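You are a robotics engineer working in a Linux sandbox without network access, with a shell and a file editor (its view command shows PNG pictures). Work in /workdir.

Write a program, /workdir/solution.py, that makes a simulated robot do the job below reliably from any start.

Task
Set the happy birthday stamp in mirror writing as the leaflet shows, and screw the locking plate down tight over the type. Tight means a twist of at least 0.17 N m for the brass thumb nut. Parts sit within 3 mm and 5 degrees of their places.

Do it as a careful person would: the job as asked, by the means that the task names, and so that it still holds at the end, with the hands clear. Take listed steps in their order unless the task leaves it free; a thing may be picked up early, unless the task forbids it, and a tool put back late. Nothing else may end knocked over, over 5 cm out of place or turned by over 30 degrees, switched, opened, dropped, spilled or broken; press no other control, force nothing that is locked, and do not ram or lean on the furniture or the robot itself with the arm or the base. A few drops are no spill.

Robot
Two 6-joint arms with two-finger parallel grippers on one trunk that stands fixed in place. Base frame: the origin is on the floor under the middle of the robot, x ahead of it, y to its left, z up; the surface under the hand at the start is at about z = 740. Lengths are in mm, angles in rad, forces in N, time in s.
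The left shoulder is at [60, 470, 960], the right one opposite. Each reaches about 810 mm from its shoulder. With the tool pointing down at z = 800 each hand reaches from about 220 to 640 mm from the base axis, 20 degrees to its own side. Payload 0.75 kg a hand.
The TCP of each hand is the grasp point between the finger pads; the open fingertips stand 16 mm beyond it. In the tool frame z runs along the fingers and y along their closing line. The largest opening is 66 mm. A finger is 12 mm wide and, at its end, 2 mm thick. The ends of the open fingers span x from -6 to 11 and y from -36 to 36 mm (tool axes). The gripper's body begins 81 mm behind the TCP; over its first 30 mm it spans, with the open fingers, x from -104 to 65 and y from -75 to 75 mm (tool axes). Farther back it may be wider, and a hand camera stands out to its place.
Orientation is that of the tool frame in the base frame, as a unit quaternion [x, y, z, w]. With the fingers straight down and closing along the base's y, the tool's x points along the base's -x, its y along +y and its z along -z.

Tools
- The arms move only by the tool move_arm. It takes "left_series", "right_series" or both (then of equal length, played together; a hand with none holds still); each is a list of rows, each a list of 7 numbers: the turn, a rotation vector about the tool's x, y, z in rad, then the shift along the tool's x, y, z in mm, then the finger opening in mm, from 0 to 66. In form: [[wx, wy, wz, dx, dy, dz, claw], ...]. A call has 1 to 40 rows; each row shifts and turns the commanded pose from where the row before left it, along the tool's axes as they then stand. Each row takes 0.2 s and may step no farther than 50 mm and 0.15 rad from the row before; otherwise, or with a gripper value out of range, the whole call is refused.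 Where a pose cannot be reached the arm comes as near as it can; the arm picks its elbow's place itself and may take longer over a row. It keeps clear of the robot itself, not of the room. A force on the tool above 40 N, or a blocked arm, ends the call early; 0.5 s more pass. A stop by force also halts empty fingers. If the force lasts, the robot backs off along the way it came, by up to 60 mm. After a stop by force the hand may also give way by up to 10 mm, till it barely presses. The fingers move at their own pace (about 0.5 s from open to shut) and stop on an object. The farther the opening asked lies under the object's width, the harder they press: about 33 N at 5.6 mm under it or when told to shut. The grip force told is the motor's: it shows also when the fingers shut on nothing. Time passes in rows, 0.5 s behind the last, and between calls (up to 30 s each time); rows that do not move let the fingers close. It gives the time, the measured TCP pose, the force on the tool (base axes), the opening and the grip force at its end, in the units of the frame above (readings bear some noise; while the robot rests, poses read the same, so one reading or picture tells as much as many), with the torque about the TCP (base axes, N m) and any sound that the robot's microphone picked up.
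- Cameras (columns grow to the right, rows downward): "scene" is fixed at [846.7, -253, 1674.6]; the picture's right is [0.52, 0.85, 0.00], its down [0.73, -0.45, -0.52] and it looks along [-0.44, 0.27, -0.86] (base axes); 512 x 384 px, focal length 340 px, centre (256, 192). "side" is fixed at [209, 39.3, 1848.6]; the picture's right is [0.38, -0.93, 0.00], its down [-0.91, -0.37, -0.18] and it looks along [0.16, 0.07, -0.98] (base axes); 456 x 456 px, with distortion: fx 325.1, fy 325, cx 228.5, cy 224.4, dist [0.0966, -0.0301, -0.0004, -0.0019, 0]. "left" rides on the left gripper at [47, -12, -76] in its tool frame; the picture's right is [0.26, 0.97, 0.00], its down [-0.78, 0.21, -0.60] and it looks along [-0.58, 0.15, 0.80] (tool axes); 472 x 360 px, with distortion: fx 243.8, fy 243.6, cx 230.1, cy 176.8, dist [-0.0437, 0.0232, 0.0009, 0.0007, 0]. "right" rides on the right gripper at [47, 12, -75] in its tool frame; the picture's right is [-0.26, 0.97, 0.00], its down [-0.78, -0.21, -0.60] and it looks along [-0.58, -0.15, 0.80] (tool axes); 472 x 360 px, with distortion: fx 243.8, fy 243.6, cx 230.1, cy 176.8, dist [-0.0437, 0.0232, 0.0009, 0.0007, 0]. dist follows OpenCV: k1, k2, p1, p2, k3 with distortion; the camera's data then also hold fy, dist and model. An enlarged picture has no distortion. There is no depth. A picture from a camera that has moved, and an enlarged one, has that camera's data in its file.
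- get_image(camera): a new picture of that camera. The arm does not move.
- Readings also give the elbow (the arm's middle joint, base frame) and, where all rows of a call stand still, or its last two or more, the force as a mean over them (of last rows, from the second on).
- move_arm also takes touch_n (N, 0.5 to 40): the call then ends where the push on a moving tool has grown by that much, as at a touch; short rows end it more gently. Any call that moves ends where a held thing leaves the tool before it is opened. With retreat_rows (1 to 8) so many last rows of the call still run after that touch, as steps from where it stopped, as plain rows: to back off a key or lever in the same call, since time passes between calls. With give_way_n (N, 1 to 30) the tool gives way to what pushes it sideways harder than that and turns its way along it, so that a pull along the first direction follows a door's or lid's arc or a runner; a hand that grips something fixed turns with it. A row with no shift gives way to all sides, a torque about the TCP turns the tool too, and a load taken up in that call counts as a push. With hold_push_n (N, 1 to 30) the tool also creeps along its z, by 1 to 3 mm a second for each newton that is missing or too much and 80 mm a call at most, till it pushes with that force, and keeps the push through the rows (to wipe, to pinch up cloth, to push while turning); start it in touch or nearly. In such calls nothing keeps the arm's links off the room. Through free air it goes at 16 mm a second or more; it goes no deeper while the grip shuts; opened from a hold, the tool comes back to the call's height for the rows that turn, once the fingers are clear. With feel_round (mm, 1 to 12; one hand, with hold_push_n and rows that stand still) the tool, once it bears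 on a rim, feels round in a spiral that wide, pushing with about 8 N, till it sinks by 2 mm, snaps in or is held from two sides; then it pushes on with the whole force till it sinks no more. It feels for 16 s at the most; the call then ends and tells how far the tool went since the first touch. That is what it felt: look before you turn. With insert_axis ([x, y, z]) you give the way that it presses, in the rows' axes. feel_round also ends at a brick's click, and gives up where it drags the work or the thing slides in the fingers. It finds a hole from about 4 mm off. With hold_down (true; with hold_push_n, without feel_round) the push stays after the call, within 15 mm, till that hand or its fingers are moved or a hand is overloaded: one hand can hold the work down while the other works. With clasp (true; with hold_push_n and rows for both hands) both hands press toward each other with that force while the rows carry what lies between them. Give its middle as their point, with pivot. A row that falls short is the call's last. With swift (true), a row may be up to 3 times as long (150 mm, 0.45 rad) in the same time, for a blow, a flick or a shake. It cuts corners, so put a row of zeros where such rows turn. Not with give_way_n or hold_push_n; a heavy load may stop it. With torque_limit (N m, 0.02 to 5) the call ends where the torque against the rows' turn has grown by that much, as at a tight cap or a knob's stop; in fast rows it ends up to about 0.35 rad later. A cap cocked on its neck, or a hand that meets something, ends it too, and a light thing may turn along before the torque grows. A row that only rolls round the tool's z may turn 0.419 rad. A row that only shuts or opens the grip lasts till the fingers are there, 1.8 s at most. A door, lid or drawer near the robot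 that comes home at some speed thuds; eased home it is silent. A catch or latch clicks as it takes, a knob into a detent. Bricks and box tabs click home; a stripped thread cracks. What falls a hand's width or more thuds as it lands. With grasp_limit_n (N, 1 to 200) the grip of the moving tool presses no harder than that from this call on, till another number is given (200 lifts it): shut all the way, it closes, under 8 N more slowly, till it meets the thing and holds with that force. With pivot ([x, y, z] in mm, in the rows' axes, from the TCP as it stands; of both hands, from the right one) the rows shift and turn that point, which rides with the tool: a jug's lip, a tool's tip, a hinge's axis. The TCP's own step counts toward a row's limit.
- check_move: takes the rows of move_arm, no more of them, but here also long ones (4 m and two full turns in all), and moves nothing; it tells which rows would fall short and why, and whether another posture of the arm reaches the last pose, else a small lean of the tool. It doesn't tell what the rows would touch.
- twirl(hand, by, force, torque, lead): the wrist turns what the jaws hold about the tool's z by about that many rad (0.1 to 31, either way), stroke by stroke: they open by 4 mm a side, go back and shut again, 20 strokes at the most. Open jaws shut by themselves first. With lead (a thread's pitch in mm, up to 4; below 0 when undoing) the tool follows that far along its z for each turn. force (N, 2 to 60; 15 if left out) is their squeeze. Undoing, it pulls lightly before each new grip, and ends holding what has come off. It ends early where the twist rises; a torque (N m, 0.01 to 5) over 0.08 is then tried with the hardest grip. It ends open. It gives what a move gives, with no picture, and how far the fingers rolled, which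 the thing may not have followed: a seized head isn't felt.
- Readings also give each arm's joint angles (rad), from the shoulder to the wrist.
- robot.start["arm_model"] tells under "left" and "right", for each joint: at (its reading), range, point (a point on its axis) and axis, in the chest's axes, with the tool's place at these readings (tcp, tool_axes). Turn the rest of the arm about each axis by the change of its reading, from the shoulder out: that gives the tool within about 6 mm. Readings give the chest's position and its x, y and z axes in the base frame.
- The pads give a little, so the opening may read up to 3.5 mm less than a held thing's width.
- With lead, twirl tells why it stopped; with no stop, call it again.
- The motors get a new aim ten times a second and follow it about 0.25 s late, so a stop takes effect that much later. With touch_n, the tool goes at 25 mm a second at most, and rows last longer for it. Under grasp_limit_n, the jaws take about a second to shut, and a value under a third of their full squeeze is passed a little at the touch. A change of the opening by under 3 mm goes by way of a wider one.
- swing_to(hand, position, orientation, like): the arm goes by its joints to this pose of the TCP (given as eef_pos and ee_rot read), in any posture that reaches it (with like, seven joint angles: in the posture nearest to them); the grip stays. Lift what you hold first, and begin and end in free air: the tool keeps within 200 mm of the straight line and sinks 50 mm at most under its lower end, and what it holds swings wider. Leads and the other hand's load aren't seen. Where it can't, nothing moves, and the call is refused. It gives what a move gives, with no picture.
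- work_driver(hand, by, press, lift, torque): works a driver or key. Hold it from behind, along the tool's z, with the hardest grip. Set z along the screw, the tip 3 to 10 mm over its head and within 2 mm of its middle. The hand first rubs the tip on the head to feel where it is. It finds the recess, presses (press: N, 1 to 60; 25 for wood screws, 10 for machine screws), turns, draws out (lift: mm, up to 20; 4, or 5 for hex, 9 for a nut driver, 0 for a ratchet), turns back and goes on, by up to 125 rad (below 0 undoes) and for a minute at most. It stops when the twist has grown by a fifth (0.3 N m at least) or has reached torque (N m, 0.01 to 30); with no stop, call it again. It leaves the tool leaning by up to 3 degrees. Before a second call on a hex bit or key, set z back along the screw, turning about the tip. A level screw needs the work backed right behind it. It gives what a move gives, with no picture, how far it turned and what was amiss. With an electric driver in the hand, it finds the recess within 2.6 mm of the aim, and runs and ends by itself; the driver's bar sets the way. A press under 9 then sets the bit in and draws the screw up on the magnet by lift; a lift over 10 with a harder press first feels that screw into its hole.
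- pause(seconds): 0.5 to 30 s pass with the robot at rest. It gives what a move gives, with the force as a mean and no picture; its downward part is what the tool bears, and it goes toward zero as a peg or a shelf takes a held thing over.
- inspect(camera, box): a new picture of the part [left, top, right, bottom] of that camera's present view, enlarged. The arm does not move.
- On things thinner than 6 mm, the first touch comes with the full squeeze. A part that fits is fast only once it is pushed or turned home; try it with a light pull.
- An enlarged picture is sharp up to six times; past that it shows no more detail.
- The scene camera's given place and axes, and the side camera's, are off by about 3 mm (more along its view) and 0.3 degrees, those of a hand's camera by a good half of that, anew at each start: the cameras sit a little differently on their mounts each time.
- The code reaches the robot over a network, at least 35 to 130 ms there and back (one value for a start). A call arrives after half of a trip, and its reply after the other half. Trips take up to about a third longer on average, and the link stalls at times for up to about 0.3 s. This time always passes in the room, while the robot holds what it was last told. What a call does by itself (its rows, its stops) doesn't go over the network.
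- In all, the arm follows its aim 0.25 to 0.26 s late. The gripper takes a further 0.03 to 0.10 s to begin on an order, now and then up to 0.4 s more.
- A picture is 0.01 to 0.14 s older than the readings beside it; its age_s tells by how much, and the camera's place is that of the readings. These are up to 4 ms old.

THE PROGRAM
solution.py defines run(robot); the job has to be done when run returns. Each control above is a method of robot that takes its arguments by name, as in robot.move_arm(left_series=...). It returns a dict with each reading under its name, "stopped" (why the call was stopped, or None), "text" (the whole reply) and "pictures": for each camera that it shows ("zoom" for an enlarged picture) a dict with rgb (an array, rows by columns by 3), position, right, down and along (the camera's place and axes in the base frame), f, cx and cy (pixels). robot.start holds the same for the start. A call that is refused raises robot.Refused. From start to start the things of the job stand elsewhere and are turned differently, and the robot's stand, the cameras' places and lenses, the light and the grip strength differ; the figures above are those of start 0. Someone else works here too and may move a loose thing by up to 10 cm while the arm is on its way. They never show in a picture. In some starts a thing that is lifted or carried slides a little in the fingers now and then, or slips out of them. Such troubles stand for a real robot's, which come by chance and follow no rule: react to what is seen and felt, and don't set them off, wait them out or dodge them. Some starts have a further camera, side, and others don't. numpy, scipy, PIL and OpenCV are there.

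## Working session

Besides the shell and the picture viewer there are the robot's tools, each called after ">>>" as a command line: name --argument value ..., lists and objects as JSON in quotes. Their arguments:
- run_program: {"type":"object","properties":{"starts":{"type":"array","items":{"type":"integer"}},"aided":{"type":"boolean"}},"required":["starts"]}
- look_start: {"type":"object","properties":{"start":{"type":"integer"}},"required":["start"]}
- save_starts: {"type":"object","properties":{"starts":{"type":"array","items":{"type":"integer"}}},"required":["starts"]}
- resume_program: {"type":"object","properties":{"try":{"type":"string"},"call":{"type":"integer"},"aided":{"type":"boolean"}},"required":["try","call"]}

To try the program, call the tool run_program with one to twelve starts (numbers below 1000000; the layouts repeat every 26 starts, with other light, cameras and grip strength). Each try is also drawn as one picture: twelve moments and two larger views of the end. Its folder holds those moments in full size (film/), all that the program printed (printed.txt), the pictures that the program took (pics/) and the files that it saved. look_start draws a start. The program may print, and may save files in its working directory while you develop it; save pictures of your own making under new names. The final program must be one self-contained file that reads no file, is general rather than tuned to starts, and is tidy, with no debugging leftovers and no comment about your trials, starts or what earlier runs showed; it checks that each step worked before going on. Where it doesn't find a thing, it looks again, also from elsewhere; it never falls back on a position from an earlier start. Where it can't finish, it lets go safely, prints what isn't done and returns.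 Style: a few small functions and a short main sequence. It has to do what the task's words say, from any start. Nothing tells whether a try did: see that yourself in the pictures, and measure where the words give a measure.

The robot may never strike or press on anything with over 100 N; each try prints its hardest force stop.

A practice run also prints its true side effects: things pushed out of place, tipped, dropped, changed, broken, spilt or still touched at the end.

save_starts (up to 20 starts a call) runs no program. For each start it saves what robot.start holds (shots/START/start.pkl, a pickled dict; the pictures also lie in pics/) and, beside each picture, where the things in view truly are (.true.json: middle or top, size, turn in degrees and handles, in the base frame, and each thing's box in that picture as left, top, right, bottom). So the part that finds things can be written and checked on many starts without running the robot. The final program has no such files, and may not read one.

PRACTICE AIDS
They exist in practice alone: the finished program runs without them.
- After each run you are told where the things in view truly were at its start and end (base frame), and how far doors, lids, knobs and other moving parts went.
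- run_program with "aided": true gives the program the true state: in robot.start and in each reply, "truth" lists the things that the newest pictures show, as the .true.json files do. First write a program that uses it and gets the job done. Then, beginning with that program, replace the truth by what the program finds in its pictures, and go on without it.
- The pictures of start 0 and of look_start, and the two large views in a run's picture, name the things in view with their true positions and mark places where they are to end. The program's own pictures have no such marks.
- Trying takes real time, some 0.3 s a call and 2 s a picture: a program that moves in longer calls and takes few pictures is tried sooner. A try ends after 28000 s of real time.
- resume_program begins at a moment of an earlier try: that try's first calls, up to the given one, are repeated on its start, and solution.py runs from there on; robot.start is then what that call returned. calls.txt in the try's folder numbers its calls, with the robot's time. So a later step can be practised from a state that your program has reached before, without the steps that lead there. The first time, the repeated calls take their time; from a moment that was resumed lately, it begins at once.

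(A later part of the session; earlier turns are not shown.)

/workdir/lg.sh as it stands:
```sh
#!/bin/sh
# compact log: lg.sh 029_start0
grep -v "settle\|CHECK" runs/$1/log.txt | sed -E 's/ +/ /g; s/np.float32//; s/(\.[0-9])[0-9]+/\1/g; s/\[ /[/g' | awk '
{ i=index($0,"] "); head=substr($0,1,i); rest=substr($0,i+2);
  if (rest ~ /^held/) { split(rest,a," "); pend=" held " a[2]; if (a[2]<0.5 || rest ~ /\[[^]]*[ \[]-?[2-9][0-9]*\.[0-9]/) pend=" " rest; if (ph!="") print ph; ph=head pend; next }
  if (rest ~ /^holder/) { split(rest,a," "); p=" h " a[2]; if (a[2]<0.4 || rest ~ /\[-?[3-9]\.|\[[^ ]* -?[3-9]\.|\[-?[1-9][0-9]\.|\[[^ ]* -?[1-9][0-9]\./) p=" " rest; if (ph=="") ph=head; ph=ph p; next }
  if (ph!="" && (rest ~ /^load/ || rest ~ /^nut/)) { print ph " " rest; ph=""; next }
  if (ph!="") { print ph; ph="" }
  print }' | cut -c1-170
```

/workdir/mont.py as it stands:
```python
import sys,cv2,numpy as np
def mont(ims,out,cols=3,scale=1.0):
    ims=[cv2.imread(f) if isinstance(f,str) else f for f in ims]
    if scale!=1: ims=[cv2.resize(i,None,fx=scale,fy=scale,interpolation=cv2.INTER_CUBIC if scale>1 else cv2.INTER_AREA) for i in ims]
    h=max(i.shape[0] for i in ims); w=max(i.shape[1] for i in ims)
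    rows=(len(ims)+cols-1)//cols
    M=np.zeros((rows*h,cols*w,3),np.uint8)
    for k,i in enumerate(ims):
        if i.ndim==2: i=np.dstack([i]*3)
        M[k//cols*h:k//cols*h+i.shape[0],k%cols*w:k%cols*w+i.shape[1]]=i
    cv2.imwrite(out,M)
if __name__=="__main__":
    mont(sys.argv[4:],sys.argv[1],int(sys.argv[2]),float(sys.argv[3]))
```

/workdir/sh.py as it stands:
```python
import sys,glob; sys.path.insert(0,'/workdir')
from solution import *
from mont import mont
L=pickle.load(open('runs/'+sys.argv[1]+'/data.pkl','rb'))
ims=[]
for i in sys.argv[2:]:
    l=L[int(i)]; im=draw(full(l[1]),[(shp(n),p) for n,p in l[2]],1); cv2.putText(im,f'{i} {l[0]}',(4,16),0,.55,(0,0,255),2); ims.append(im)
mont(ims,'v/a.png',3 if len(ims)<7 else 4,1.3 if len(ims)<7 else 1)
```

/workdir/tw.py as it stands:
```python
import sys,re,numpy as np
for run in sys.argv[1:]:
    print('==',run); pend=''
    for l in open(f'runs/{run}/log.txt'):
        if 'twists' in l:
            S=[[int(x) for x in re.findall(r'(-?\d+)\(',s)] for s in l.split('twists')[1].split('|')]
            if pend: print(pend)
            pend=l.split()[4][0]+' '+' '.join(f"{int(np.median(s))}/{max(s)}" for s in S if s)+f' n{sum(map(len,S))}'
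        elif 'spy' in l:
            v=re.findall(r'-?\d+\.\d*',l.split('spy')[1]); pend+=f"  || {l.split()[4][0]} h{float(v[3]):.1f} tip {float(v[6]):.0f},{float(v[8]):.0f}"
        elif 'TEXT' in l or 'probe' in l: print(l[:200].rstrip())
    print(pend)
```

```bash
cd /workdir; ls runs/032_start8 runs/032_start8/film; sed -n 355,366p runs/032_start8/calls.txt | cut -c1-600; ./lg.sh 032_start14 | sed -n 193,330p | cut -c1-170
```

```text
runs/032_start8:
calls.txt
data.pkl
film
film.png
log.txt
pics
points.pkl
printed.txt
solution.py

runs/032_start8/film:
00_0s.png
01_63s.png
02_97s.png
03_146s.png
04_194s.png
05_248s.png
06_309s.png
07_384s.png
08_479s.png
09_630s.png
10_784s.png
11_927s.png
355 724.7 s move_arm
356 726.8 s move_arm
357 728.6 s move_arm
358 729.8 s move_arm
359 729.9 s inspect
360 738.8 s move_arm
361 739.1 s inspect
362 743.4 s move_arm
363 743.6 s inspect
364 747.0 s move_arm
365 749.2 s move_arm
366 750.0 s move_arm
[153 t814 c413] plan plate [591. -11. 759.] right 24.0 False tilt 23.2 303
[154 t823 c415] hover 0.6 [-1. -1.1 -0.1 -0.0 0.3 -0.4]
[154 t830 c420] put [-0.1 2.3 -5.2 0.4 0.2 0. ]
[155 t835 c424] hover 0.6 [-0.9 1.4 -0.1 0.1 0.4 0.0]
[155 t835 c424] plan plate [572. -27. 759.] right 6.1 True tilt 34.5 24
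[156 t838 c426] hover 0.7 [-3.3 0.2 -0.5 0.3 -0.3 0.5 ]
[156 t844 c431] held 0.6
[157 t846 c433] held 0.6 h 0.5 load [0.4 -2.3 55.6 0.2 0.7 0.5]
[158 t851 c436] held 0.6 h 0.5 load [1.3 -1.8 26.8 -0.8 -0.5 0.0]
[159 t851 c436] line [0.2 -0.6 -0.1] -1.5
[159 t852 c438] held 0.5 h 0.5 load [0.7 -0.8 26.4 -0.3 -0.3 0.4]
[160 t852 c438] line [-0.2 0.2 0.1] -8.6
[160 t854 c440] held 0.5 h 0.4 load [-0.0 -0.9 26.0 0.1 -0.0 -0.2]
[161 t854 c440] line [-0.9 0.0 0.6] 4.5
[161 t857 c442] held 0.6 holder 0.4 [-5.6 1.9 0.1 0.0 0.0 -0.5] load [-5.2 1.5 23.7 0.4 0.6 0.3]
[162 t862 c445] held 0.6 h 0.4 load [1.4 -2.0 23.7 -0.3 0.2 0.0]
[163 t868 c448] held 0.6 [0.0 -0.0 0.2 0.0 -2.0 -0.0] 58.5 holder 0.5 [3.5 -1.1 0.1 -0.0 0.0 0.3] load [5.2 -1.6 21.6 0.1 -1.8 -0. ]
[164 t873 c451] held 0.6 holder 0.5 [-3.5 0.8 -0.1 -0.2 -0.2 0.1] load [0.0 -1.6 21.7 -0.0 -2.6 -0.0]
[165 t878 c454] held 0.5 h 0.4 load [3.8 -0.1 18.4 0.1 -1.2 2.1]
[166 t884 c457] held 0.5 holder 0.4 [-2.4 3.7 0.7 -0.1 0.0 0.6 ] load [-0.0 0.9 15.8 0.8 0.1 -0.5]
[167 t889 c460] held 0.5 holder 0.4 [3.4 1.7 0.5 0. 0.0 -0.9] load [5.0 1.4 15.3 -0.0 0.1 1.3]
[168 t894 c463] held 0.6 h 0.4 load [5.6 1.3 14.7 -0.6 0.2 1.5]
[169 t900 c466] held 0.6 h 0.4 load [6.4 1.1 14.8 -0.5 0.2 1.6]
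[170 t905 c469] held 0.6 h 0.4 load [8. 1.1 15.1 -0.8 0.1 0.9]
[171 t907 c471] held 0.6 holder 0.4 [1.8 -3.3 -0.4 0.3 -0.2 1.7] load [7.5 -0.4 32.1 0.0 1.2 -0.8]
[172 t912 c474] held 0.6 h 0.4 load [0.4 -0.9 23.3 -0.2 -0.3 -0.5]
[173 t912 c474] line [0.0 -0.5 -0.0] 8.8
[173 t913 c476] held 0.5 h 0.4 load [0.4 -0.8 23.0 -0.6 -0.5 -0.3]
[174 t913 c476] line [0.0 -0.4 -0.0] 6.5
[174 t916 c478] held 0.6 holder 0.5 [-3.6 -0.8 -0.7 -0.1 -0.3 -0.3] load [-3.7 -1.0 23.4 -0.4 -0.3 0.0]
[175 t921 c481] held 0.6 h 0.5 load [-0.5 0.2 19.6 -0.0 -1.4 0.0]
[176 t926 c484] held 0.6 h 0.4 load [-0.3 -0.2 19.0 -0.1 -1.4 -0.2]
[177 t932 c487] held 0.6 h 0.4 load [-0.7 -0.9 19.2 -0.5 -1.3 0.9]
[178 t937 c490] held 0.6 h 0.4 load [2.0 -0.5 19.1 -0.2 -1.3 -0.5 ]
[179 t942 c493] held 0.6 h 0.4 load [0.8 0.2 17.3 -1.1 -0.4 1.8 ]
[180 t945 c495] held 0.5 h 0.4 load [-0.5 1.8 29.9 -0.0 0.5 -0.1]
[181 t948 c498] held 0.6 holder 0.5 [4.2 1.1 -0.1 -0.0 -0.2 0.1] load [3.8 -1.0 26.2 -0.6 -0.3 -0. ]
[182 t948 c498] line [2.9 0.0 -2.0] 0.0
[182 t950 c500] held 0.6 h 0.5 load [1.4 -1.3 24.4 -0.7 0.5 0.0]
[183 t950 c500] line [0.7 -0.6 -0.5] -0.4
[183 t952 c502] held 0.6 h 0.5 load [1.1 -1.0 24.2 -0.4 0.6 -0.2]
[184 t952 c502] line [0.5 -0.4 -0.3] 3.8
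[184 t954 c504] held 0.6 h 0.5 load [-0.1 0.5 18.3 0.0 1.3 -0.1]
[185 t959 c507] held 0.6 h 0.4 load [0.2 -0.6 16.0 -0.6 0.1 0.7]
[186 t964 c510] held 0.6 holder 0.4 [-3.8 0.7 -0.0 0.2 -0.0 -0.6] load [-0.9 -0.2 15.4 -0.3 0.1 0.8]
[187 t970 c513] held 0.6 h 0.4 load [2.8 -0.0 16.3 -0.3 0.1 0.7]
[188 t975 c516] held 0.6 h 0.4 load [5.7 1.6 15.8 -0.3 0.2 1.3]
[189 t980 c519] held 0.6 h 0.4 load [5.9 1.5 16.8 -0.6 0.1 2.0]
[190 t982 c521] held 0.6 holder 0.4 [6.2 -4.3 0.1 -0.0 -0.1 2.2] load [9.7 -1.1 30.0 0.3 1.1 -0.0]
[191 t986 c524] held 0.6 holder 0.3 [-0.1 -0.0 -0.1 0.4 0.2 0.5] load [1.4 -0.9 23.3 -0.4 -0.4 -0.3 ]
[192 t986 c524] line [0.9 -0.4 -0.6] 5.2
[192 t988 c526] held 0.5 h 0.4 load [0.9 -0.8 23.4 -0.3 -0.2 -0.4]
[193 t988 c526] line [0.4 -0.3 -0.2] 7.3
[193 t990 c528] held 0.5 h 0.4 load [0.7 -0.4 23.2 -0.8 -0.2 -0.5]
[194 t990 c528] line [0.3 -0.0 -0.2] 9.9
[194 t992 c530] held 0.5 h 0.5 load [0.0 -0.3 23.3 -1.0 -0.2 -0.7]
[195 t992 c530] line [-0.3 0.1 0.2] 12.7
[195 t993 c532] held 0.5 h 0.4 load [-0.7 -0.2 23.1 -1.5 0.0 -0.1]
[196 t993 c532] line [-1.1 0.1 0.8 ] 2.3
[196 t996 c534] held 0.5 h 0.5 load [-2.4 -0.2 23.0 -1.5 -0.0 -0.1]
[197 t1001 c537] held 0.6 h 0.4 load [-0.3 -0.0 18.9 -1.8 -0.6 0.4 ]
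[198 t1006 c540] held 0.6 h 0.4 load [2.0 -0.8 17.4 -1.9 -0.7 0.2]
[199 t1012 c543] held 0.5 h 0.4 load [1.2 0.6 15.7 -2.2 -0.1 1.1 ]
[200 t1017 c546] held 0.6 h 0.4 load [2.3 0.7 15.3 -2.1 -0.0 0.5]
[201 t1022 c549] held 0.6 h 0.4 load [5.1 0.8 14.6 -2.4 0.1 1.1 ]
[202 t1024 c551] held 0.6 holder 0.4 [0.4 -3.9 -0.3 -0.2 -0.2 2.1] load [3.3 -1. 30.8 -1.5 1. -1.1 ]
[203 t1028 c554] held 0.6 h 0.4 load [0.6 -2.3 26.8 -0.5 -0.5 0.5]
[204 t1028 c554] line [-0.4 -1.1 0.3] -10.3
[204 t1030 c556] held 0.6 holder 0.4 [-4.8 0.3 -0.2 0.2 -0.0 -0.0] load [-3.7 -1.1 27.4 0.2 -0.6 0.0]
[205 t1030 c556] line [-4.9 0.1 3.6] -0.3
[205 t1031 c558] held 0.6 h 0.4 load [1.0 -0.7 30.7 0.3 -2.1 -0.2]
[206 t1031 c558] line [-0.7 1.1 0.5] 3.9
[206 t1033 c560] held 0.6 holder 0.4 [4.6 0.2 -0.0 -0.2 -0.1 0.3] load [7.2 -2.4 31.9 -0.2 -2.6 -0.5]
[207 t1033 c560] line [5.2 -0.3 -4.1] 10.0
[207 t1035 c562] held 0.6 h 0.4 load [2.1 -3.0 28.6 -0.7 -1.1 -0.5]
[208 t1035 c562] line [0.7 -1.5 -0.6] 8.8
[208 t1037 c564] held 0.6 h 0.5 load [0.8 -0.5 27.2 -0.5 -0.5 0.0]
[209 t1037 c564] line [-0.2 0.7 0.2] -1.5
[209 t1039 c566] held 0.6 h 0.5 load [-1.8 -0.3 19.0 0.2 0.0 0.2]
[210 t1044 c569] held 0.6 h 0.5 load [0.2 1.3 14.9 0.4 0.2 0.2]
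[211 t1050 c572] held 0.5 h 0.5 load [1.9 -0.6 14.9 0.2 0.1 0.3]
[212 t1055 c575] held 0.5 holder 0.4 [-1.9 3.7 -0.5 -0.0 0.2 0.1] load [1.1 1.0 14.7 -0.1 0.2 -0.0]
[213 t1060 c578] held 0.5 h 0.4 load [5.9 1.8 14.9 -0.9 0.2 1.0]
[214 t1066 c581] held 0.6 holder 0.3 [-1.9 1.3 0.0 0.2 -0.0 -0.0] load [5.3 2.1 14.5 -1.2 0.2 0.8]
[215 t1068 c583] held 0.6 holder 0.4 [3.2 -8.1 -1.0 -0.5 -0.2 1.6] load [7.4 -2.9 29.2 -0.3 0.8 -0.5]
[216 t1071 c586] held 0.5 h 0.4 load [0.1 -2.8 22.4 -0.3 0.2 0.4]
[217 t1071 c586] line [-0.1 -2.5 0.1] -7.8
[217 t1073 c588] held 0.6 h 0.4 load [0.8 0.1 23.8 0.8 0.0 0.5]
[218 t1073 c588] line [0.2 0.7 -0.2] -9.8
[218 t1075 c590] held 0.5 h 0.5 load [1.0 -0.6 23.3 1.0 0.2 -0.5]
[219 t1075 c590] line [0.5 -0.1 -0.4] 9.8
[219 t1076 c592] held 0.6 holder 0.4 [-4.8 1.3 -0.1 0.3 -0.2 -1.5] load [-4.7 0.9 22.8 0.5 0.5 1.8]
[220 t1076 c592] line [-5.0 1.3 3.6] -32.2
[220 t1078 c594] held 0.6 holder 0.4 [4.5 0.3 -0.0 0.5 -0.1 -0.3] load [5.0 -1.4 26.7 1.1 -1.2 0.1]
[221 t1078 c594] line [3.9 -0.3 -3.0] -2.7
[221 t1080 c596] held 0.5 holder 0.3 [-0.4 0.3 0.1 -0.3 0.3 0.0] load [0.7 1.0 23.5 1.7 -0.0 0.1]
[222 t1080 c596] line [0.3 1.5 -0.2] -2.4
[222 t1082 c598] held 0.6 h 0.4 load [1.1 -2.2 23.3 1.4 0.2 -1.8]
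[223 t1082 c598] line [0.6 -1.7 -0.4] 32.2
[223 t1083 c600] held 0.5 h 0.4 load [1.3 -2.2 23.5 0.2 0.0 -0.1 ]
[224 t1083 c600] line [0.8 -1.6 -0.6] 1.6
[224 t1087 c603] held 0.6 h 0.5 load [0.0 0.0 23.2 1.0 -0.0 -0.4]
[225 t1092 c606] held 0.6 h 0.4 load [-0.4 -0.0 16.3 0.4 0.1 1. ]
[226 t1098 c609] held 0.6 h 0.5 load [1.7 -0.0 16.0 1.2 0.2 -0.1]
[227 t1103 c612] held 0.6 h 0.5 load [2.8 -0.4 15.8 0.5 0.2 0.3]
[228 t1108 c615] held 0.6 h 0.5 load [4.1 -0.4 15.7 0.4 0.2 0.1]
[229 t1113 c618] held 0.6 h 0.4 load [3.3 -0.5 14.8 -0.3 0.2 -0.1]
[230 t1116 c620] held 0.5 h 0.4 load [3.2 -0.2 28.3 0.5 0.9 -0.5 ]
[231 t1121 c623] held 0.5
[231 t1123 c624] put [-0.2 -1.4 0.0 0.2 0.0 0.1]
[232 t1128 c628] hover 0.6 [-1.0 -2.1 -0.2 -0.1 0.0 0.0]
[232 t1137 c630] resync [-1.7 -12.0 22.9 -1.8 -12. -2.4]
[232 t1138 c632] holder 0.6 [-4.4 0.3 2.3 -0.0 -0.1 -0.3 ]
[233 t1138 c632] SET P 0.7 [-0.8 -0.2 2.7 0.6 -0.6 -0.0] 0.9 P
[233 t1138 c632] SET P 0.6 [-0.5 -0.2 2. 0.5 -0.2 0.1] 0.9 P
[233 t1138 c632] SET Y 0.6 [0.1 0.2 0.6 0.5 -0.5 -0.1] 0.9 Y
[233 t1138 c632] SET flower 0.7 [-0.3 -0.0 1.4 0.4 0.5 0.6] 0.8 flower
[233 t1138 c632] SET leaf 0.7 [-0.1 -0.0 1.6 0.5 -0.1 0.0] 0.8 leaf
[233 t1138 c632] SET H 0.6 [-0.2 0.1 1.2 0.3 -0.4 0.2] 0.9 H
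[233 t1138 c632] SET D 0.7 [-0.3 0.1 1.0 0.2 -0.1 0.1] 0.9 D
[233 t1138 c632] SET A 0.7 [-1.4 0.0 1.9 0.4 1.9 0.1] 0.9 A
[233 t1138 c632] SET Y 0.7 [-0.1 0.1 0.8 0.1 -0.1 0.2] 0.9 Y
[233 t1150 c635] h 0.5
[234 t1150 c635] SET A 0.6 [0.2 0.0 1.2 0.2 0.0 -0.1] 0.9 A
[234 t1150 c635] SET H 0.6 [-0.1 0.2 0.3 0.1 0.0 0.5] 0.9 H
[234 t1150 c635] SET flower 0.6 [0.4 0.2 1.2 0.5 -0.5 -0.0] 0.8 flower
[234 t1150 c635] SET leaf 0.5 [0.0 0.3 -0.2 -0.1 0.2 -0.0] 0.7 T
[234 t1150 c635] SET T 0.6 [0.1 0.1 1.1 -0.2 0.1 -0.5] 0.9 T
[234 t1150 c635] SET R 0.6 [-0.1 0.0 -0.1 -0.9 0.1 0.0] 0.9 R
[234 t1150 c635] SET I 0.6 [0.0 -0.0 -0.2 -1.3 -0.1 0.4] 0.9 I
[234 t1150 c635] SET B 0.6 [0.2 -0.0 -0.7 -1.1 -0.6 -0.2] 0.9 B
[234 t1156 c637] h 0.5
[235 t1156 c637] SET leaf 0.5 [-0.7 -0.6 0.2 -0.1 3.0 0.0] 0.7 T
[235 t1156 c637] look round visit
[236 t1159 c639] look round comb
[236 t1176 c644] witness [431. 113. 759.]
[236 t1176 c644] witness [461. 111. 759.]
[236 t1176 c644] witness [490. 109. 759.]
```

```bash
cd /workdir; python sh.py 032_start14 152 165 169 213 233 234; cat runs/032_start14/printed.txt | head -40
```

```text
GAVEUP no leaf is to be seen
cpu 615 t 1778.1
```

View /workdir/v/a.png

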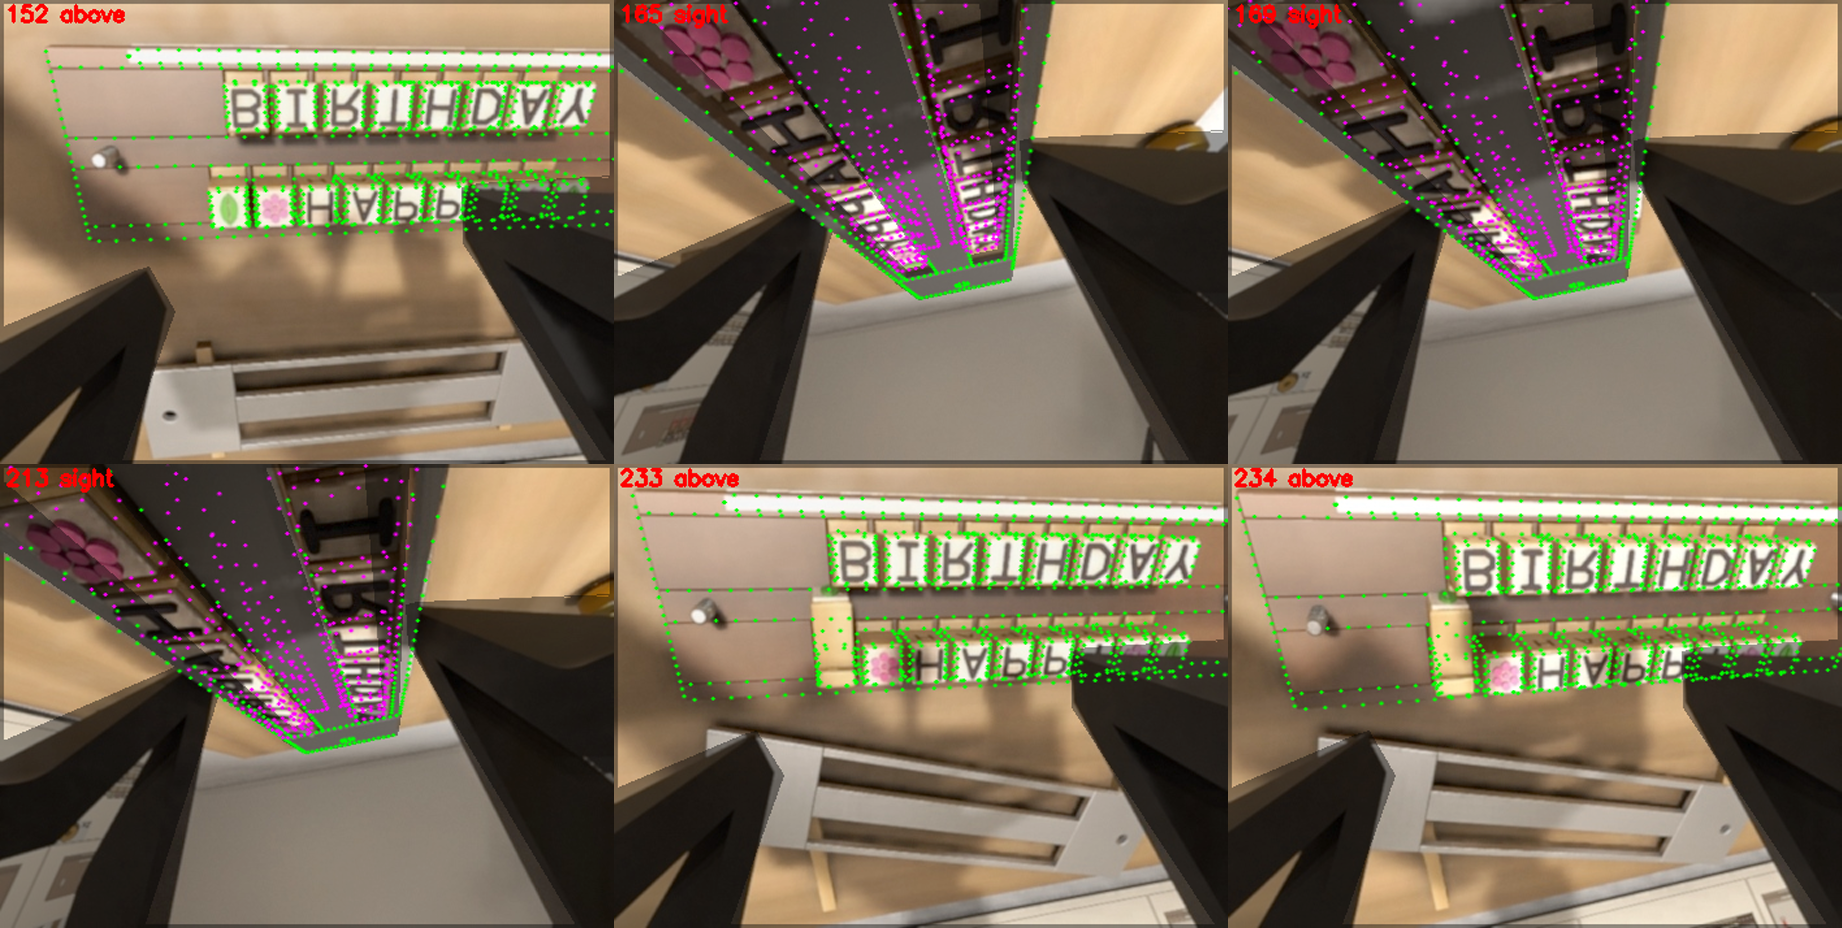

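```bash
cd /workdir; grep -l twirl runs/*/calls.txt | head; python tw.py 032_start3 032_start6 032_start7 032_start2 | cut -c1-260
```

```text
runs/025_start0/calls.txt
runs/026_start0/calls.txt
== 032_start3
r 27/32 38/40 n8  || r h22.6 tip -1,5  || l h23.4 tip -0,3
l 10/18 14/19 15/18 19/22 20/24 10/18 10/15 27/32 n86  || r h21.7 tip -1,6  || l h22.4 tip 0,1
r 15/21 27/38 n18  || r h21.6 tip 1,8  || l h22.4 tip 0,1
l 13/18 15/21 18/45 18/24 22/41 n58  || r h21.6 tip 0,8  || l h23.1 tip 3,1
r 38/40 n2  || r h22.4 tip 1,9  || l h23.1 tip 2,1
[218 t1544 c901]   probe right back [-28, -32, -36, -35, -34, -24, -12, -21, -26, -37, -37, -41, -42, -36] forth [9, 16, 19, 17, 17, 24, 26, 33, 34, 34, 32, 30, 31, 27, 22, 22]
l 39/40 n2  || r h22.5 tip 1,9  || l h22.6 tip 2,1
[218 t1582 c938]   probe left back [-15, -14, -19, -20, -19, -19, -18, -13, -13, -19, -16, -13, -18, -14] forth [16, 17, 12, 16, 20, 24, 21, 27, 18, 20, 17, 15, 18, 18, 35, 41]
r 36/37 n3
l 39/42 n2
== 032_start6
r 26/30 18/31 12/22 16/27 16/22 20/33 n70  || r h22.2 tip 3,0  || l h24.6 tip -0,0
l 28/31 n6  || r h21.8 tip 3,1  || l h23.6 tip -0,-0
r 32/37 n3  || r h22.5 tip 3,1  || l h24.0 tip -0,-0
l 7/8 14/19 10/15 14/17 15/22 9/14 15/20 13/17 15/20 16/23 17/19 n120  || r h22.5 tip 3,1  || l h22.9 tip 1,0
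r 33/34 n2  || r h22.6 tip 1,1  || l h22.9 tip 1,-0
l 24/33 30/35 n11  || r h22.5 tip 0,1  || l h23.2 tip 1,-1
r 31/32 n4  || r h22.6 tip 1,1  || l h22.6 tip 1,-0
[226 t1679 c968]   probe right back [-19, -20, -22, -14, -16, -19, -27, -33, -36, -28, -31, -27, -24, -29] forth [26, 24, 30, 26, 26, 24, 25, 17, 22, 23, 29, 32, 30, 29, 16, 19]
l 33/34 n2  || r h22.6 tip 1,1  || l h22.4 tip 0,-0
[226 t1730 c1017]   probe left back [-16, -18, -17, -19, -14, -11, -12, -14, -12, -12, -18, -16, -12, -8] forth [9, 19, 14, 21, 21, 13, 17, 16, 20, 17, 16, 15, 19, 18, 18, 17]
r 21/32 27/33 n13
l 34/38 n3
== 032_start7
r 24/28 27/35 n12  || r h22.5 tip 4,-1  || l h23.1 tip 0,4
l 16/18 14/18 19/23 21/25 22/27 26/31 28/33 n83  || r h22.7 tip 4,-1  || l h23.7 tip -4,-1
r 20/28 18/28 33/38 n23  || r h22.6 tip 7,-1  || l h23.5 tip -4,-1
l 24/33 26/33 n16  || r h22.5 tip 7,-1  || l h23.4 tip -3,-1
r 22/36 21/32 30/34 n24  || r h22.0 tip 9,-1  || l h22.9 tip -3,-1
l 27/38 28/38 n17  || r h22.3 tip 9,-2  || l h22.8 tip 2,-1
r 25/27 26/35 n18  || r h22.4 tip 10,-1  || l h23.0 tip 2,-2
l 14/20 12/18 16/22 23/39 19/22 26/58 n69  || r h22.5 tip 10,-1  || l h23.2 tip 5,-1
r 29/34 n4  || r h22.1 tip 13,-1  || l h23.9 tip 5,-2
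l 19/66 20/55 3/8 4/6 4/7 4/6 4/5 3/6 5/9 3/7 4/7 4/5 2/4 5/7 3/7 3/8 3/3 n120  || r h22.1 tip 3,-1  || l h21.4 tip -3,2
== 032_start2
r 11/13 18/21 17/22 24/34 6/21 3/4 3/8 4/5 3/5 5/6 4/9 2/4 3/7 3/6 n120  || r h22.1 tip 22,2  || l h24.4 tip 0,1
l 16/22 19/29 31/31 n22  || r h20.6 tip 23,4  || l h30.4 tip -1,-5
r 2/4 3/6 2/8 3/5 3/7 4/7 3/5 3/9 3/6 3/6 4/4 2/5 3/6 5/6 3/4 2/8 3/5 5/6 n120  || r h22.2 tip 23,2  || l h31.0 tip -1,-6
l 26/31 22/36 n11  || r h20.9 tip 20,3  || l h24.1 tip -8,1
r 3/6 3/5 2/5 4/5 3/5 2/6 4/6 5/7 4/5 4/6 3/5 4/5 3/5 4/6 2/6 4/6 4/6 4/5 n120  || r h23.6 tip 14,1  || l h24.3 tip -9,0
l 3/9 4/7 2/3 2/8 3/4 2/5 2/4 3/5 1/5 2/4 2/7 4/6 3/4 3/6 3/5 2/4 3/4 1/4 n120  || r h21.2 tip 20,4  || l h24.0 tip -3,3
r 4/5 4/8 4/5 5/6 6/7 5/8 6/8 4/6 2/9 4/6 4/5 5/7 3/7 2/5 5/7 3/5 4/5 3/4 n120  || r h21.4 tip 19,2  || l h22.9 tip -2,4
l 3/4 2/11 2/5 1/3 3/5 5/8 3/4 1/6 3/6 2/7 0/6 1/5 2/8 2/6 0/4 4/7 3/5 1/4 n120  || r h21.3 tip 19,2  || l h22.4 tip -2,5
r 6/9 4/5 5/6 4/7 2/5 3/8 4/8 3/5 4/6 4/5 3/6 4/7 4/6 3/5 4/7 4/7 3/8 2/7 n120  || r h21.0 tip 19,3  || l h23.0 tip -2,4
l 3/8 2/7 4/6 5/8 2/3 3/5 3/6 4/7 4/6 2/5 2/6 2/6 1/4 4/6 3/7 2/5 3/6 4/6 n120  || r h20.3 tip 18,4  || l h22.6 tip -2,4
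```

```bash
cd /workdir; for s in 7 2 3 6 10 13 17; do echo "== $s"; ./lg.sh 032_start$s | awk '/plan plate/{p=1} /plan nut/{p=0} p' | grep -v "SET [A-Zlf]\|line \[" | sed -E 's/held [0-9.]+ (\[[^]]*\] [0-9.]+)?//; s/\[[0-9]+ t[0-9]+ c[0-9]+\] //' | cut -c1-110 | head -48; done
```

```text
== 7
plan plate [587. -13. 759.] right 25.9 False tilt 23.2 358
hover 0.8 [0.2 0.5 0.0 -1.1 -0.7 0.2]
put [1.0 4.2 -3.9 0.2 0.2 0.1]
hover 0.8 [0.7 2.1 1.0 -0.9 -0.2 -0.9]
plan plate [568. -27. 760.] right 7.7 True tilt 30.2 262
hover 0.8 [-0.3 -0.9 0.5 0.9 -0.3 -0.4]
held 0.6
h 0.7 load [0.6 3.7 59.4 0.1 0.5 -0.1]
h 0.6 load [3.9 -0.6 28.7 -0.5 -0.9 -0.0]
h 0.6 load [1.1 -1.0 27.0 -0.6 0.0 -0.1]
h 0.6 load [-0.4 0.3 19.7 -0.1 0.5 0.1]
h 0.6 load [-0.1 0.3 13.4 -0.5 0.6 0.5]
h 0.6 load [-0.0 -0.4 5.7 -0.1 0.8 -0.0]
h 0.6 load [0.8 -0.7 -1.0 -0.2 0.9 0.1]
h 0.6
SET plate 0.7 [-0.0 1.1 -0.4 -0.3 -0.1 -0.1] 0 None
== 2
plan plate [581. 42. 759.] left 22.0 False tilt 40.0 132
hover 0.4 [1.4 3.6 0.1 -0.7 0.7 0.2]
missed 37.5
locate plate 0.2 [708.1 20.0 757.3 -0.1 -0.2 -9.4]
locate plate 0.8 [593.3 41.6 757.7 0.3 -0.4 -89.4 ]
plan plate [593. 42. 760.] right inf True tilt 50.2 0
locate plate 0.2 [703.5 -86.1 793.5 -0.0 -0.3 -29.6]
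locate plate 0.8 [593.4 40.3 758.1 -0.3 -0.3 90.5]
plan plate [593. 40. 760.] left 23.7 False tilt 24.6 320
hover 0.8 [1.8 1.8 -0.6 0.9 -0.0 -0.1]
put [-0.5 1.6 -1.9 0.2 -0.0 -0.1]
hover 0.8 [-1.0 2.1 0.9 -1.1 0.4 -0.6]
plan plate [562. 55. 760.] left 4.8 True tilt 25.4 108
hover 0.8 [-0.2 -1.8 1.3 0.7 0.1 0.3]
held 0.7
h 0.5 load [1.8 1.4 58.0 0.5 -0.1 -0.3]
h 0.6 load [-1.6 -1.6 31.0 -0.5 0.6 0.0]
h 0.5 load [-2.2 -3.1 31.3 -1.0 0.8 0.1]
h 0.6 load [-1.1 -2.0 30.8 -0.7 0.4 -0.0]
h 0.6 load [-1.0 -0.8 24.6 -0.2 -0.6 0.1]
h 0.6 load [-0.9 -0.2 17.1 0.2 9.3 -0.3]
h 0.6 load [-1.5 -0.7 10.6 0.1 7.1 0.0]
 h 0.6 load [-5.8 -0.2 -0.2 0.5 -3.3 0.7 ]
h 0.6
SET plate 0.7 [1.9 0.5 -0.0 0.3 0.2 0.1] 0 None
== 3
plan plate [588. 35. 759.] left 22.6 False tilt 15.5 317
hover 0.8 [-0.7 1.3 0.4 -0.8 0.3 -0.3]
put [-1.5 2.9 -2.2 0.1 -0.1 -0.0]
hover 0.8 [-2.4 2.2 1.1 -1.1 0.5 0.0]
plan plate [569. 47. 760.] left 5.6 True tilt 30.5 115
hover 0.8 [-1.2 0.2 0.8 1.2 0.0 0.1]

h 0.5 load [1.5 -1.4 57.9 0.5 -0.1 -1.3]
h 0.5 load [-2.1 -1.9 30.5 -0.9 0.5 -0.3 ]
h 0.6 load [-0.4 0.7 20.4 0.0 -0.0 -0.1]
h 0.6 load [-0.4 -0.6 11.1 0.1 -0.4 0.2]
h 0.6 load [-0.1 -0.7 -1.7 0.5 -0.5 0.0]
h 0.6
SET plate 0.7 [0.8 0.7 0.7 -1.0 -0.2 0.2] 0 None
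== 6
plan plate [597. 35. 759.] left 37.9 False tilt 23.2 322
hover 0.8 [-1.6 0.5 0.1 -1.3 0.7 -1.2]
put [-2.5 3.8 -0.8 0.2 0.0 -0.0]
hover 0.8 [-2.7 4.5 -1.2 -1.0 0.4 -1.4]
plan plate [610. 46. 758.] left 20.7 True tilt 40.4 131
hover 0.8 [-0.0 -1.0 2.5 0.8 0.5 0.3]
held 0.7
h 0.6 load [0.3 1.5 59.9 0.4 -0.4 -0.0]
h 0.6 load [-2.3 -0.3 28.0 -0.7 0.3 -0.1]
h 0.6 load [-0.6 -1.9 26.5 -1.0 -0.2 -0.0]
h 0.6 load [-0.7 -1.8 26.6 -0.8 -0.2 0.0]
h 0.6 load [1.2 -0.2 18.3 0.1 -0.8 0.3]
h 0.6 load [-0.4 0.3 14.3 0.2 -0.1 -0.0]
h 0.7 load [-0.2 0.6 9.1 0.5 -0.5 -0. ]
h 0.7 load [-0.6 0.5 -1.1 1.0 -0.8 0.0]
h 0.6
SET plate 0.7 [1.0 -0.5 0.7 -0.6 -0.6 -0.1 ] 0 None
== 10
plan plate [598. -19. 759.] right 24.6 False tilt 23.2 358
hover 0.8 [0.8 5.1 1.6 -0.8 -0.5 -0.6]
put [-0.9 4.0 -3.8 0.5 0.1 0.5 ]
hover 0.8 [-1.0 3.4 0.7 -0.9 -0.3 0.1]
plan plate [577. -34. 760.] right 6.1 True tilt 35.3 269
hover 0.8 [-0.0 -0.8 0.6 0.8 0.0 -0.2]
held 0.7
h 0.6 load [-1.2 3.0 56.4 0.5 0.6 0.6 ]
h 0.6 load [2.3 -0.8 28.7 -0.7 -0.6 0.3]
h 0.6 load [1.2 -1.5 27.2 -0.4 -0.2 -0.2 ]
h 0.6 load [-0.5 1.1 20.9 0.0 0.1 0.1]
h 0.6 load [-0.3 0.8 13.3 -0.0 0.3 0.0]
h 0.6 load [-0.3 0.6 8.1 -0.1 0.4 0.0]
h 0.6 load [0.4 -0.5 -0.9 -0.5 0.3 0.1]
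h 0.6
SET plate 0.7 [0.0 0.5 0.5 0.2 0.0 0.1] 0 None
== 13
plan plate [590. -12. 759.] right 27.1 False tilt 23.2 303
hover 0.7 [-1.8 -8.5 1.3 -0.5 0.5 -0.7 ]
put [-1.5 -2.1 -1.1 -0.0 -0.0 -0.2 ]
hover 0.7 [-1.7 -3.1 0.6 -0.5 0.5 -1.0]
plan plate [575. -30. 760.] right 8.9 True tilt 39.4 17
hover 0.7 [-3.1 0.5 1.9 0.4 -0.2 0.4 ]
held 0.7
holder 0.6 [-0.9 -3.0 -0.5 -0.1 -0.3 -0.6] load [-3.0 -4.7 54.5 -0.1 0.5 0.2]
h 0.4 load [0.1 -3.6 27.9 -0.6 -0.3 -0.5]
h 0.5 load [-0.3 -2.3 28.2 -0.5 -0.6 0.6]
h 0.4 load [1.4 -0.2 29.8 0.6 -1.2 0.1]
holder 0.4 [3.8 -0.7 -0.2 -0.1 -0.2 -0.2 ] load [5.2 -2.4 29.6 -0.0 -1.3 0.5]
h 0.4 load [1.1 -1.6 26.2 0.8 0.0 -0.1]
h 0.5 load [0.3 -0.2 23.8 1.1 0.4 -0.2]
 h 0.4 load [2.1 -1.0 19.6 1.2 1.4 0.0]
 holder 0.4 [-4.9 1.1 0.0 0.1 -0.0 -1.8] load [-0.4 0.3 19.5 1.1 1.6 1.6]
 h 0.4 load [2.2 -0.6 19.4 2.1 1.9 -0.0]
 holder 0.5 [3.4 -0.4 0.3 0.2 -0.1 1.6] load [8.1 -0.0 19.4 1.7 1.8 -1.1]
h 0.5 load [10.0 -1.3 19.2 -0.4 2.8 0.7]
holder 0.3 [-2.1 -1.2 0.0 0.0 0.0 -2.2] load [8.4 -0.2 35.8 -0.2 3.1 3.3]
holder 0.4 [3.4 2.6 -0.3 -0.4 -0.0 0.5] load [3.5 0.8 23.4 -0.5 -0.0 -0.3]
h 0.4 load [0.3 0.6 22.2 -0.8 0.4 -0.2]
holder 0.2 [-0.2 0.4 -0.3 0.0 -0.1 -0.8] load [0.5 -1.6 23.2 -1.9 0.3 0.1]
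held 0.7
put [-0.0 -2.1 0.5 -0.2 0.0 -0.0]
hover 0.7 [-0.7 -1.8 -0.1 0.2 -0.0 -0.1]
h 0.7
h 0.7
plan plate [576. -34. 761.] right 7.3 True tilt 34.7 269
hover 0.8 [3.7 0.0 -0.8 0.1 -1.1 -0.1]
held 0.6
h 0.6 load [0.0 0.8 56.3 0.5 0.7 0.4]
h 0.6 load [3.3 -2.1 28.8 -0.6 -0.5 0.3]
h 0.6 load [1.4 -2.6 26.9 -0.3 -0.1 -0.1]
h 0.6 load [0.1 -0.8 26.0 0.2 0.3 -0.1]
h 0.6 load [-0.6 0.1 22.0 0.5 0.5 0.1]
h 0.7 load [-0.0 -1.1 14.9 0.8 0.9 0.0]
h 0.7 load [1.0 -1.1 11.0 1.1 0.9 0.0]
h 0.7 load [0.9 -0.6 1.5 1.3 0.8 0.0]
h 0.6
SET plate 0.7 [-0.6 -0.0 -0.1 -0.1 0.0 0.2] 0 None
== 17
plan plate [599. 82. 759.] left 19.1 False tilt 40.0 167
hover 0.8 [1.3 -0.9 -1.8 0.3 -0.4 -0.1]
put [0.1 -1.7 -1.0 0.2 -0.0 0.1]
hover 0.7 [-1.7 -1.7 -1.3 0.2 -0.4 0.7]
plan plate [584. 96. 758.] left 4.1 True tilt 24.5 108
hover 0.8 [-4.2 -1.0 3.5 0.0 1.0 0.0]
held 0.7
h 0.6 load [3.0 0.7 56.2 0.2 -0.4 -0.0]
h 0.6 load [-1.4 -2.4 26.6 -0.6 0.2 0.1]
h 0.6 load [-1.4 -2.2 26.7 -0.5 0.2 0.1]
h 0.6 load [-0.2 -1.4 26.1 -0.4 -0.2 -0.2]
h 0.6 load [0.3 0.9 19.5 0.3 -0.3 -0.1]
h 0.7 load [0.0 -0.2 13.8 0.0 -0.1 0.2]
h 0.7 load [0.1 0.0 7.6 0.4 -0.2 -0.0]
h 0.6 load [-0.9 -0.8 -1.2 0.9 -0.4 0.2]
h 0.6
SET plate 0.7 [0.8 1.0 -0.6 -0.7 -0.1 0.1] 0 None
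```

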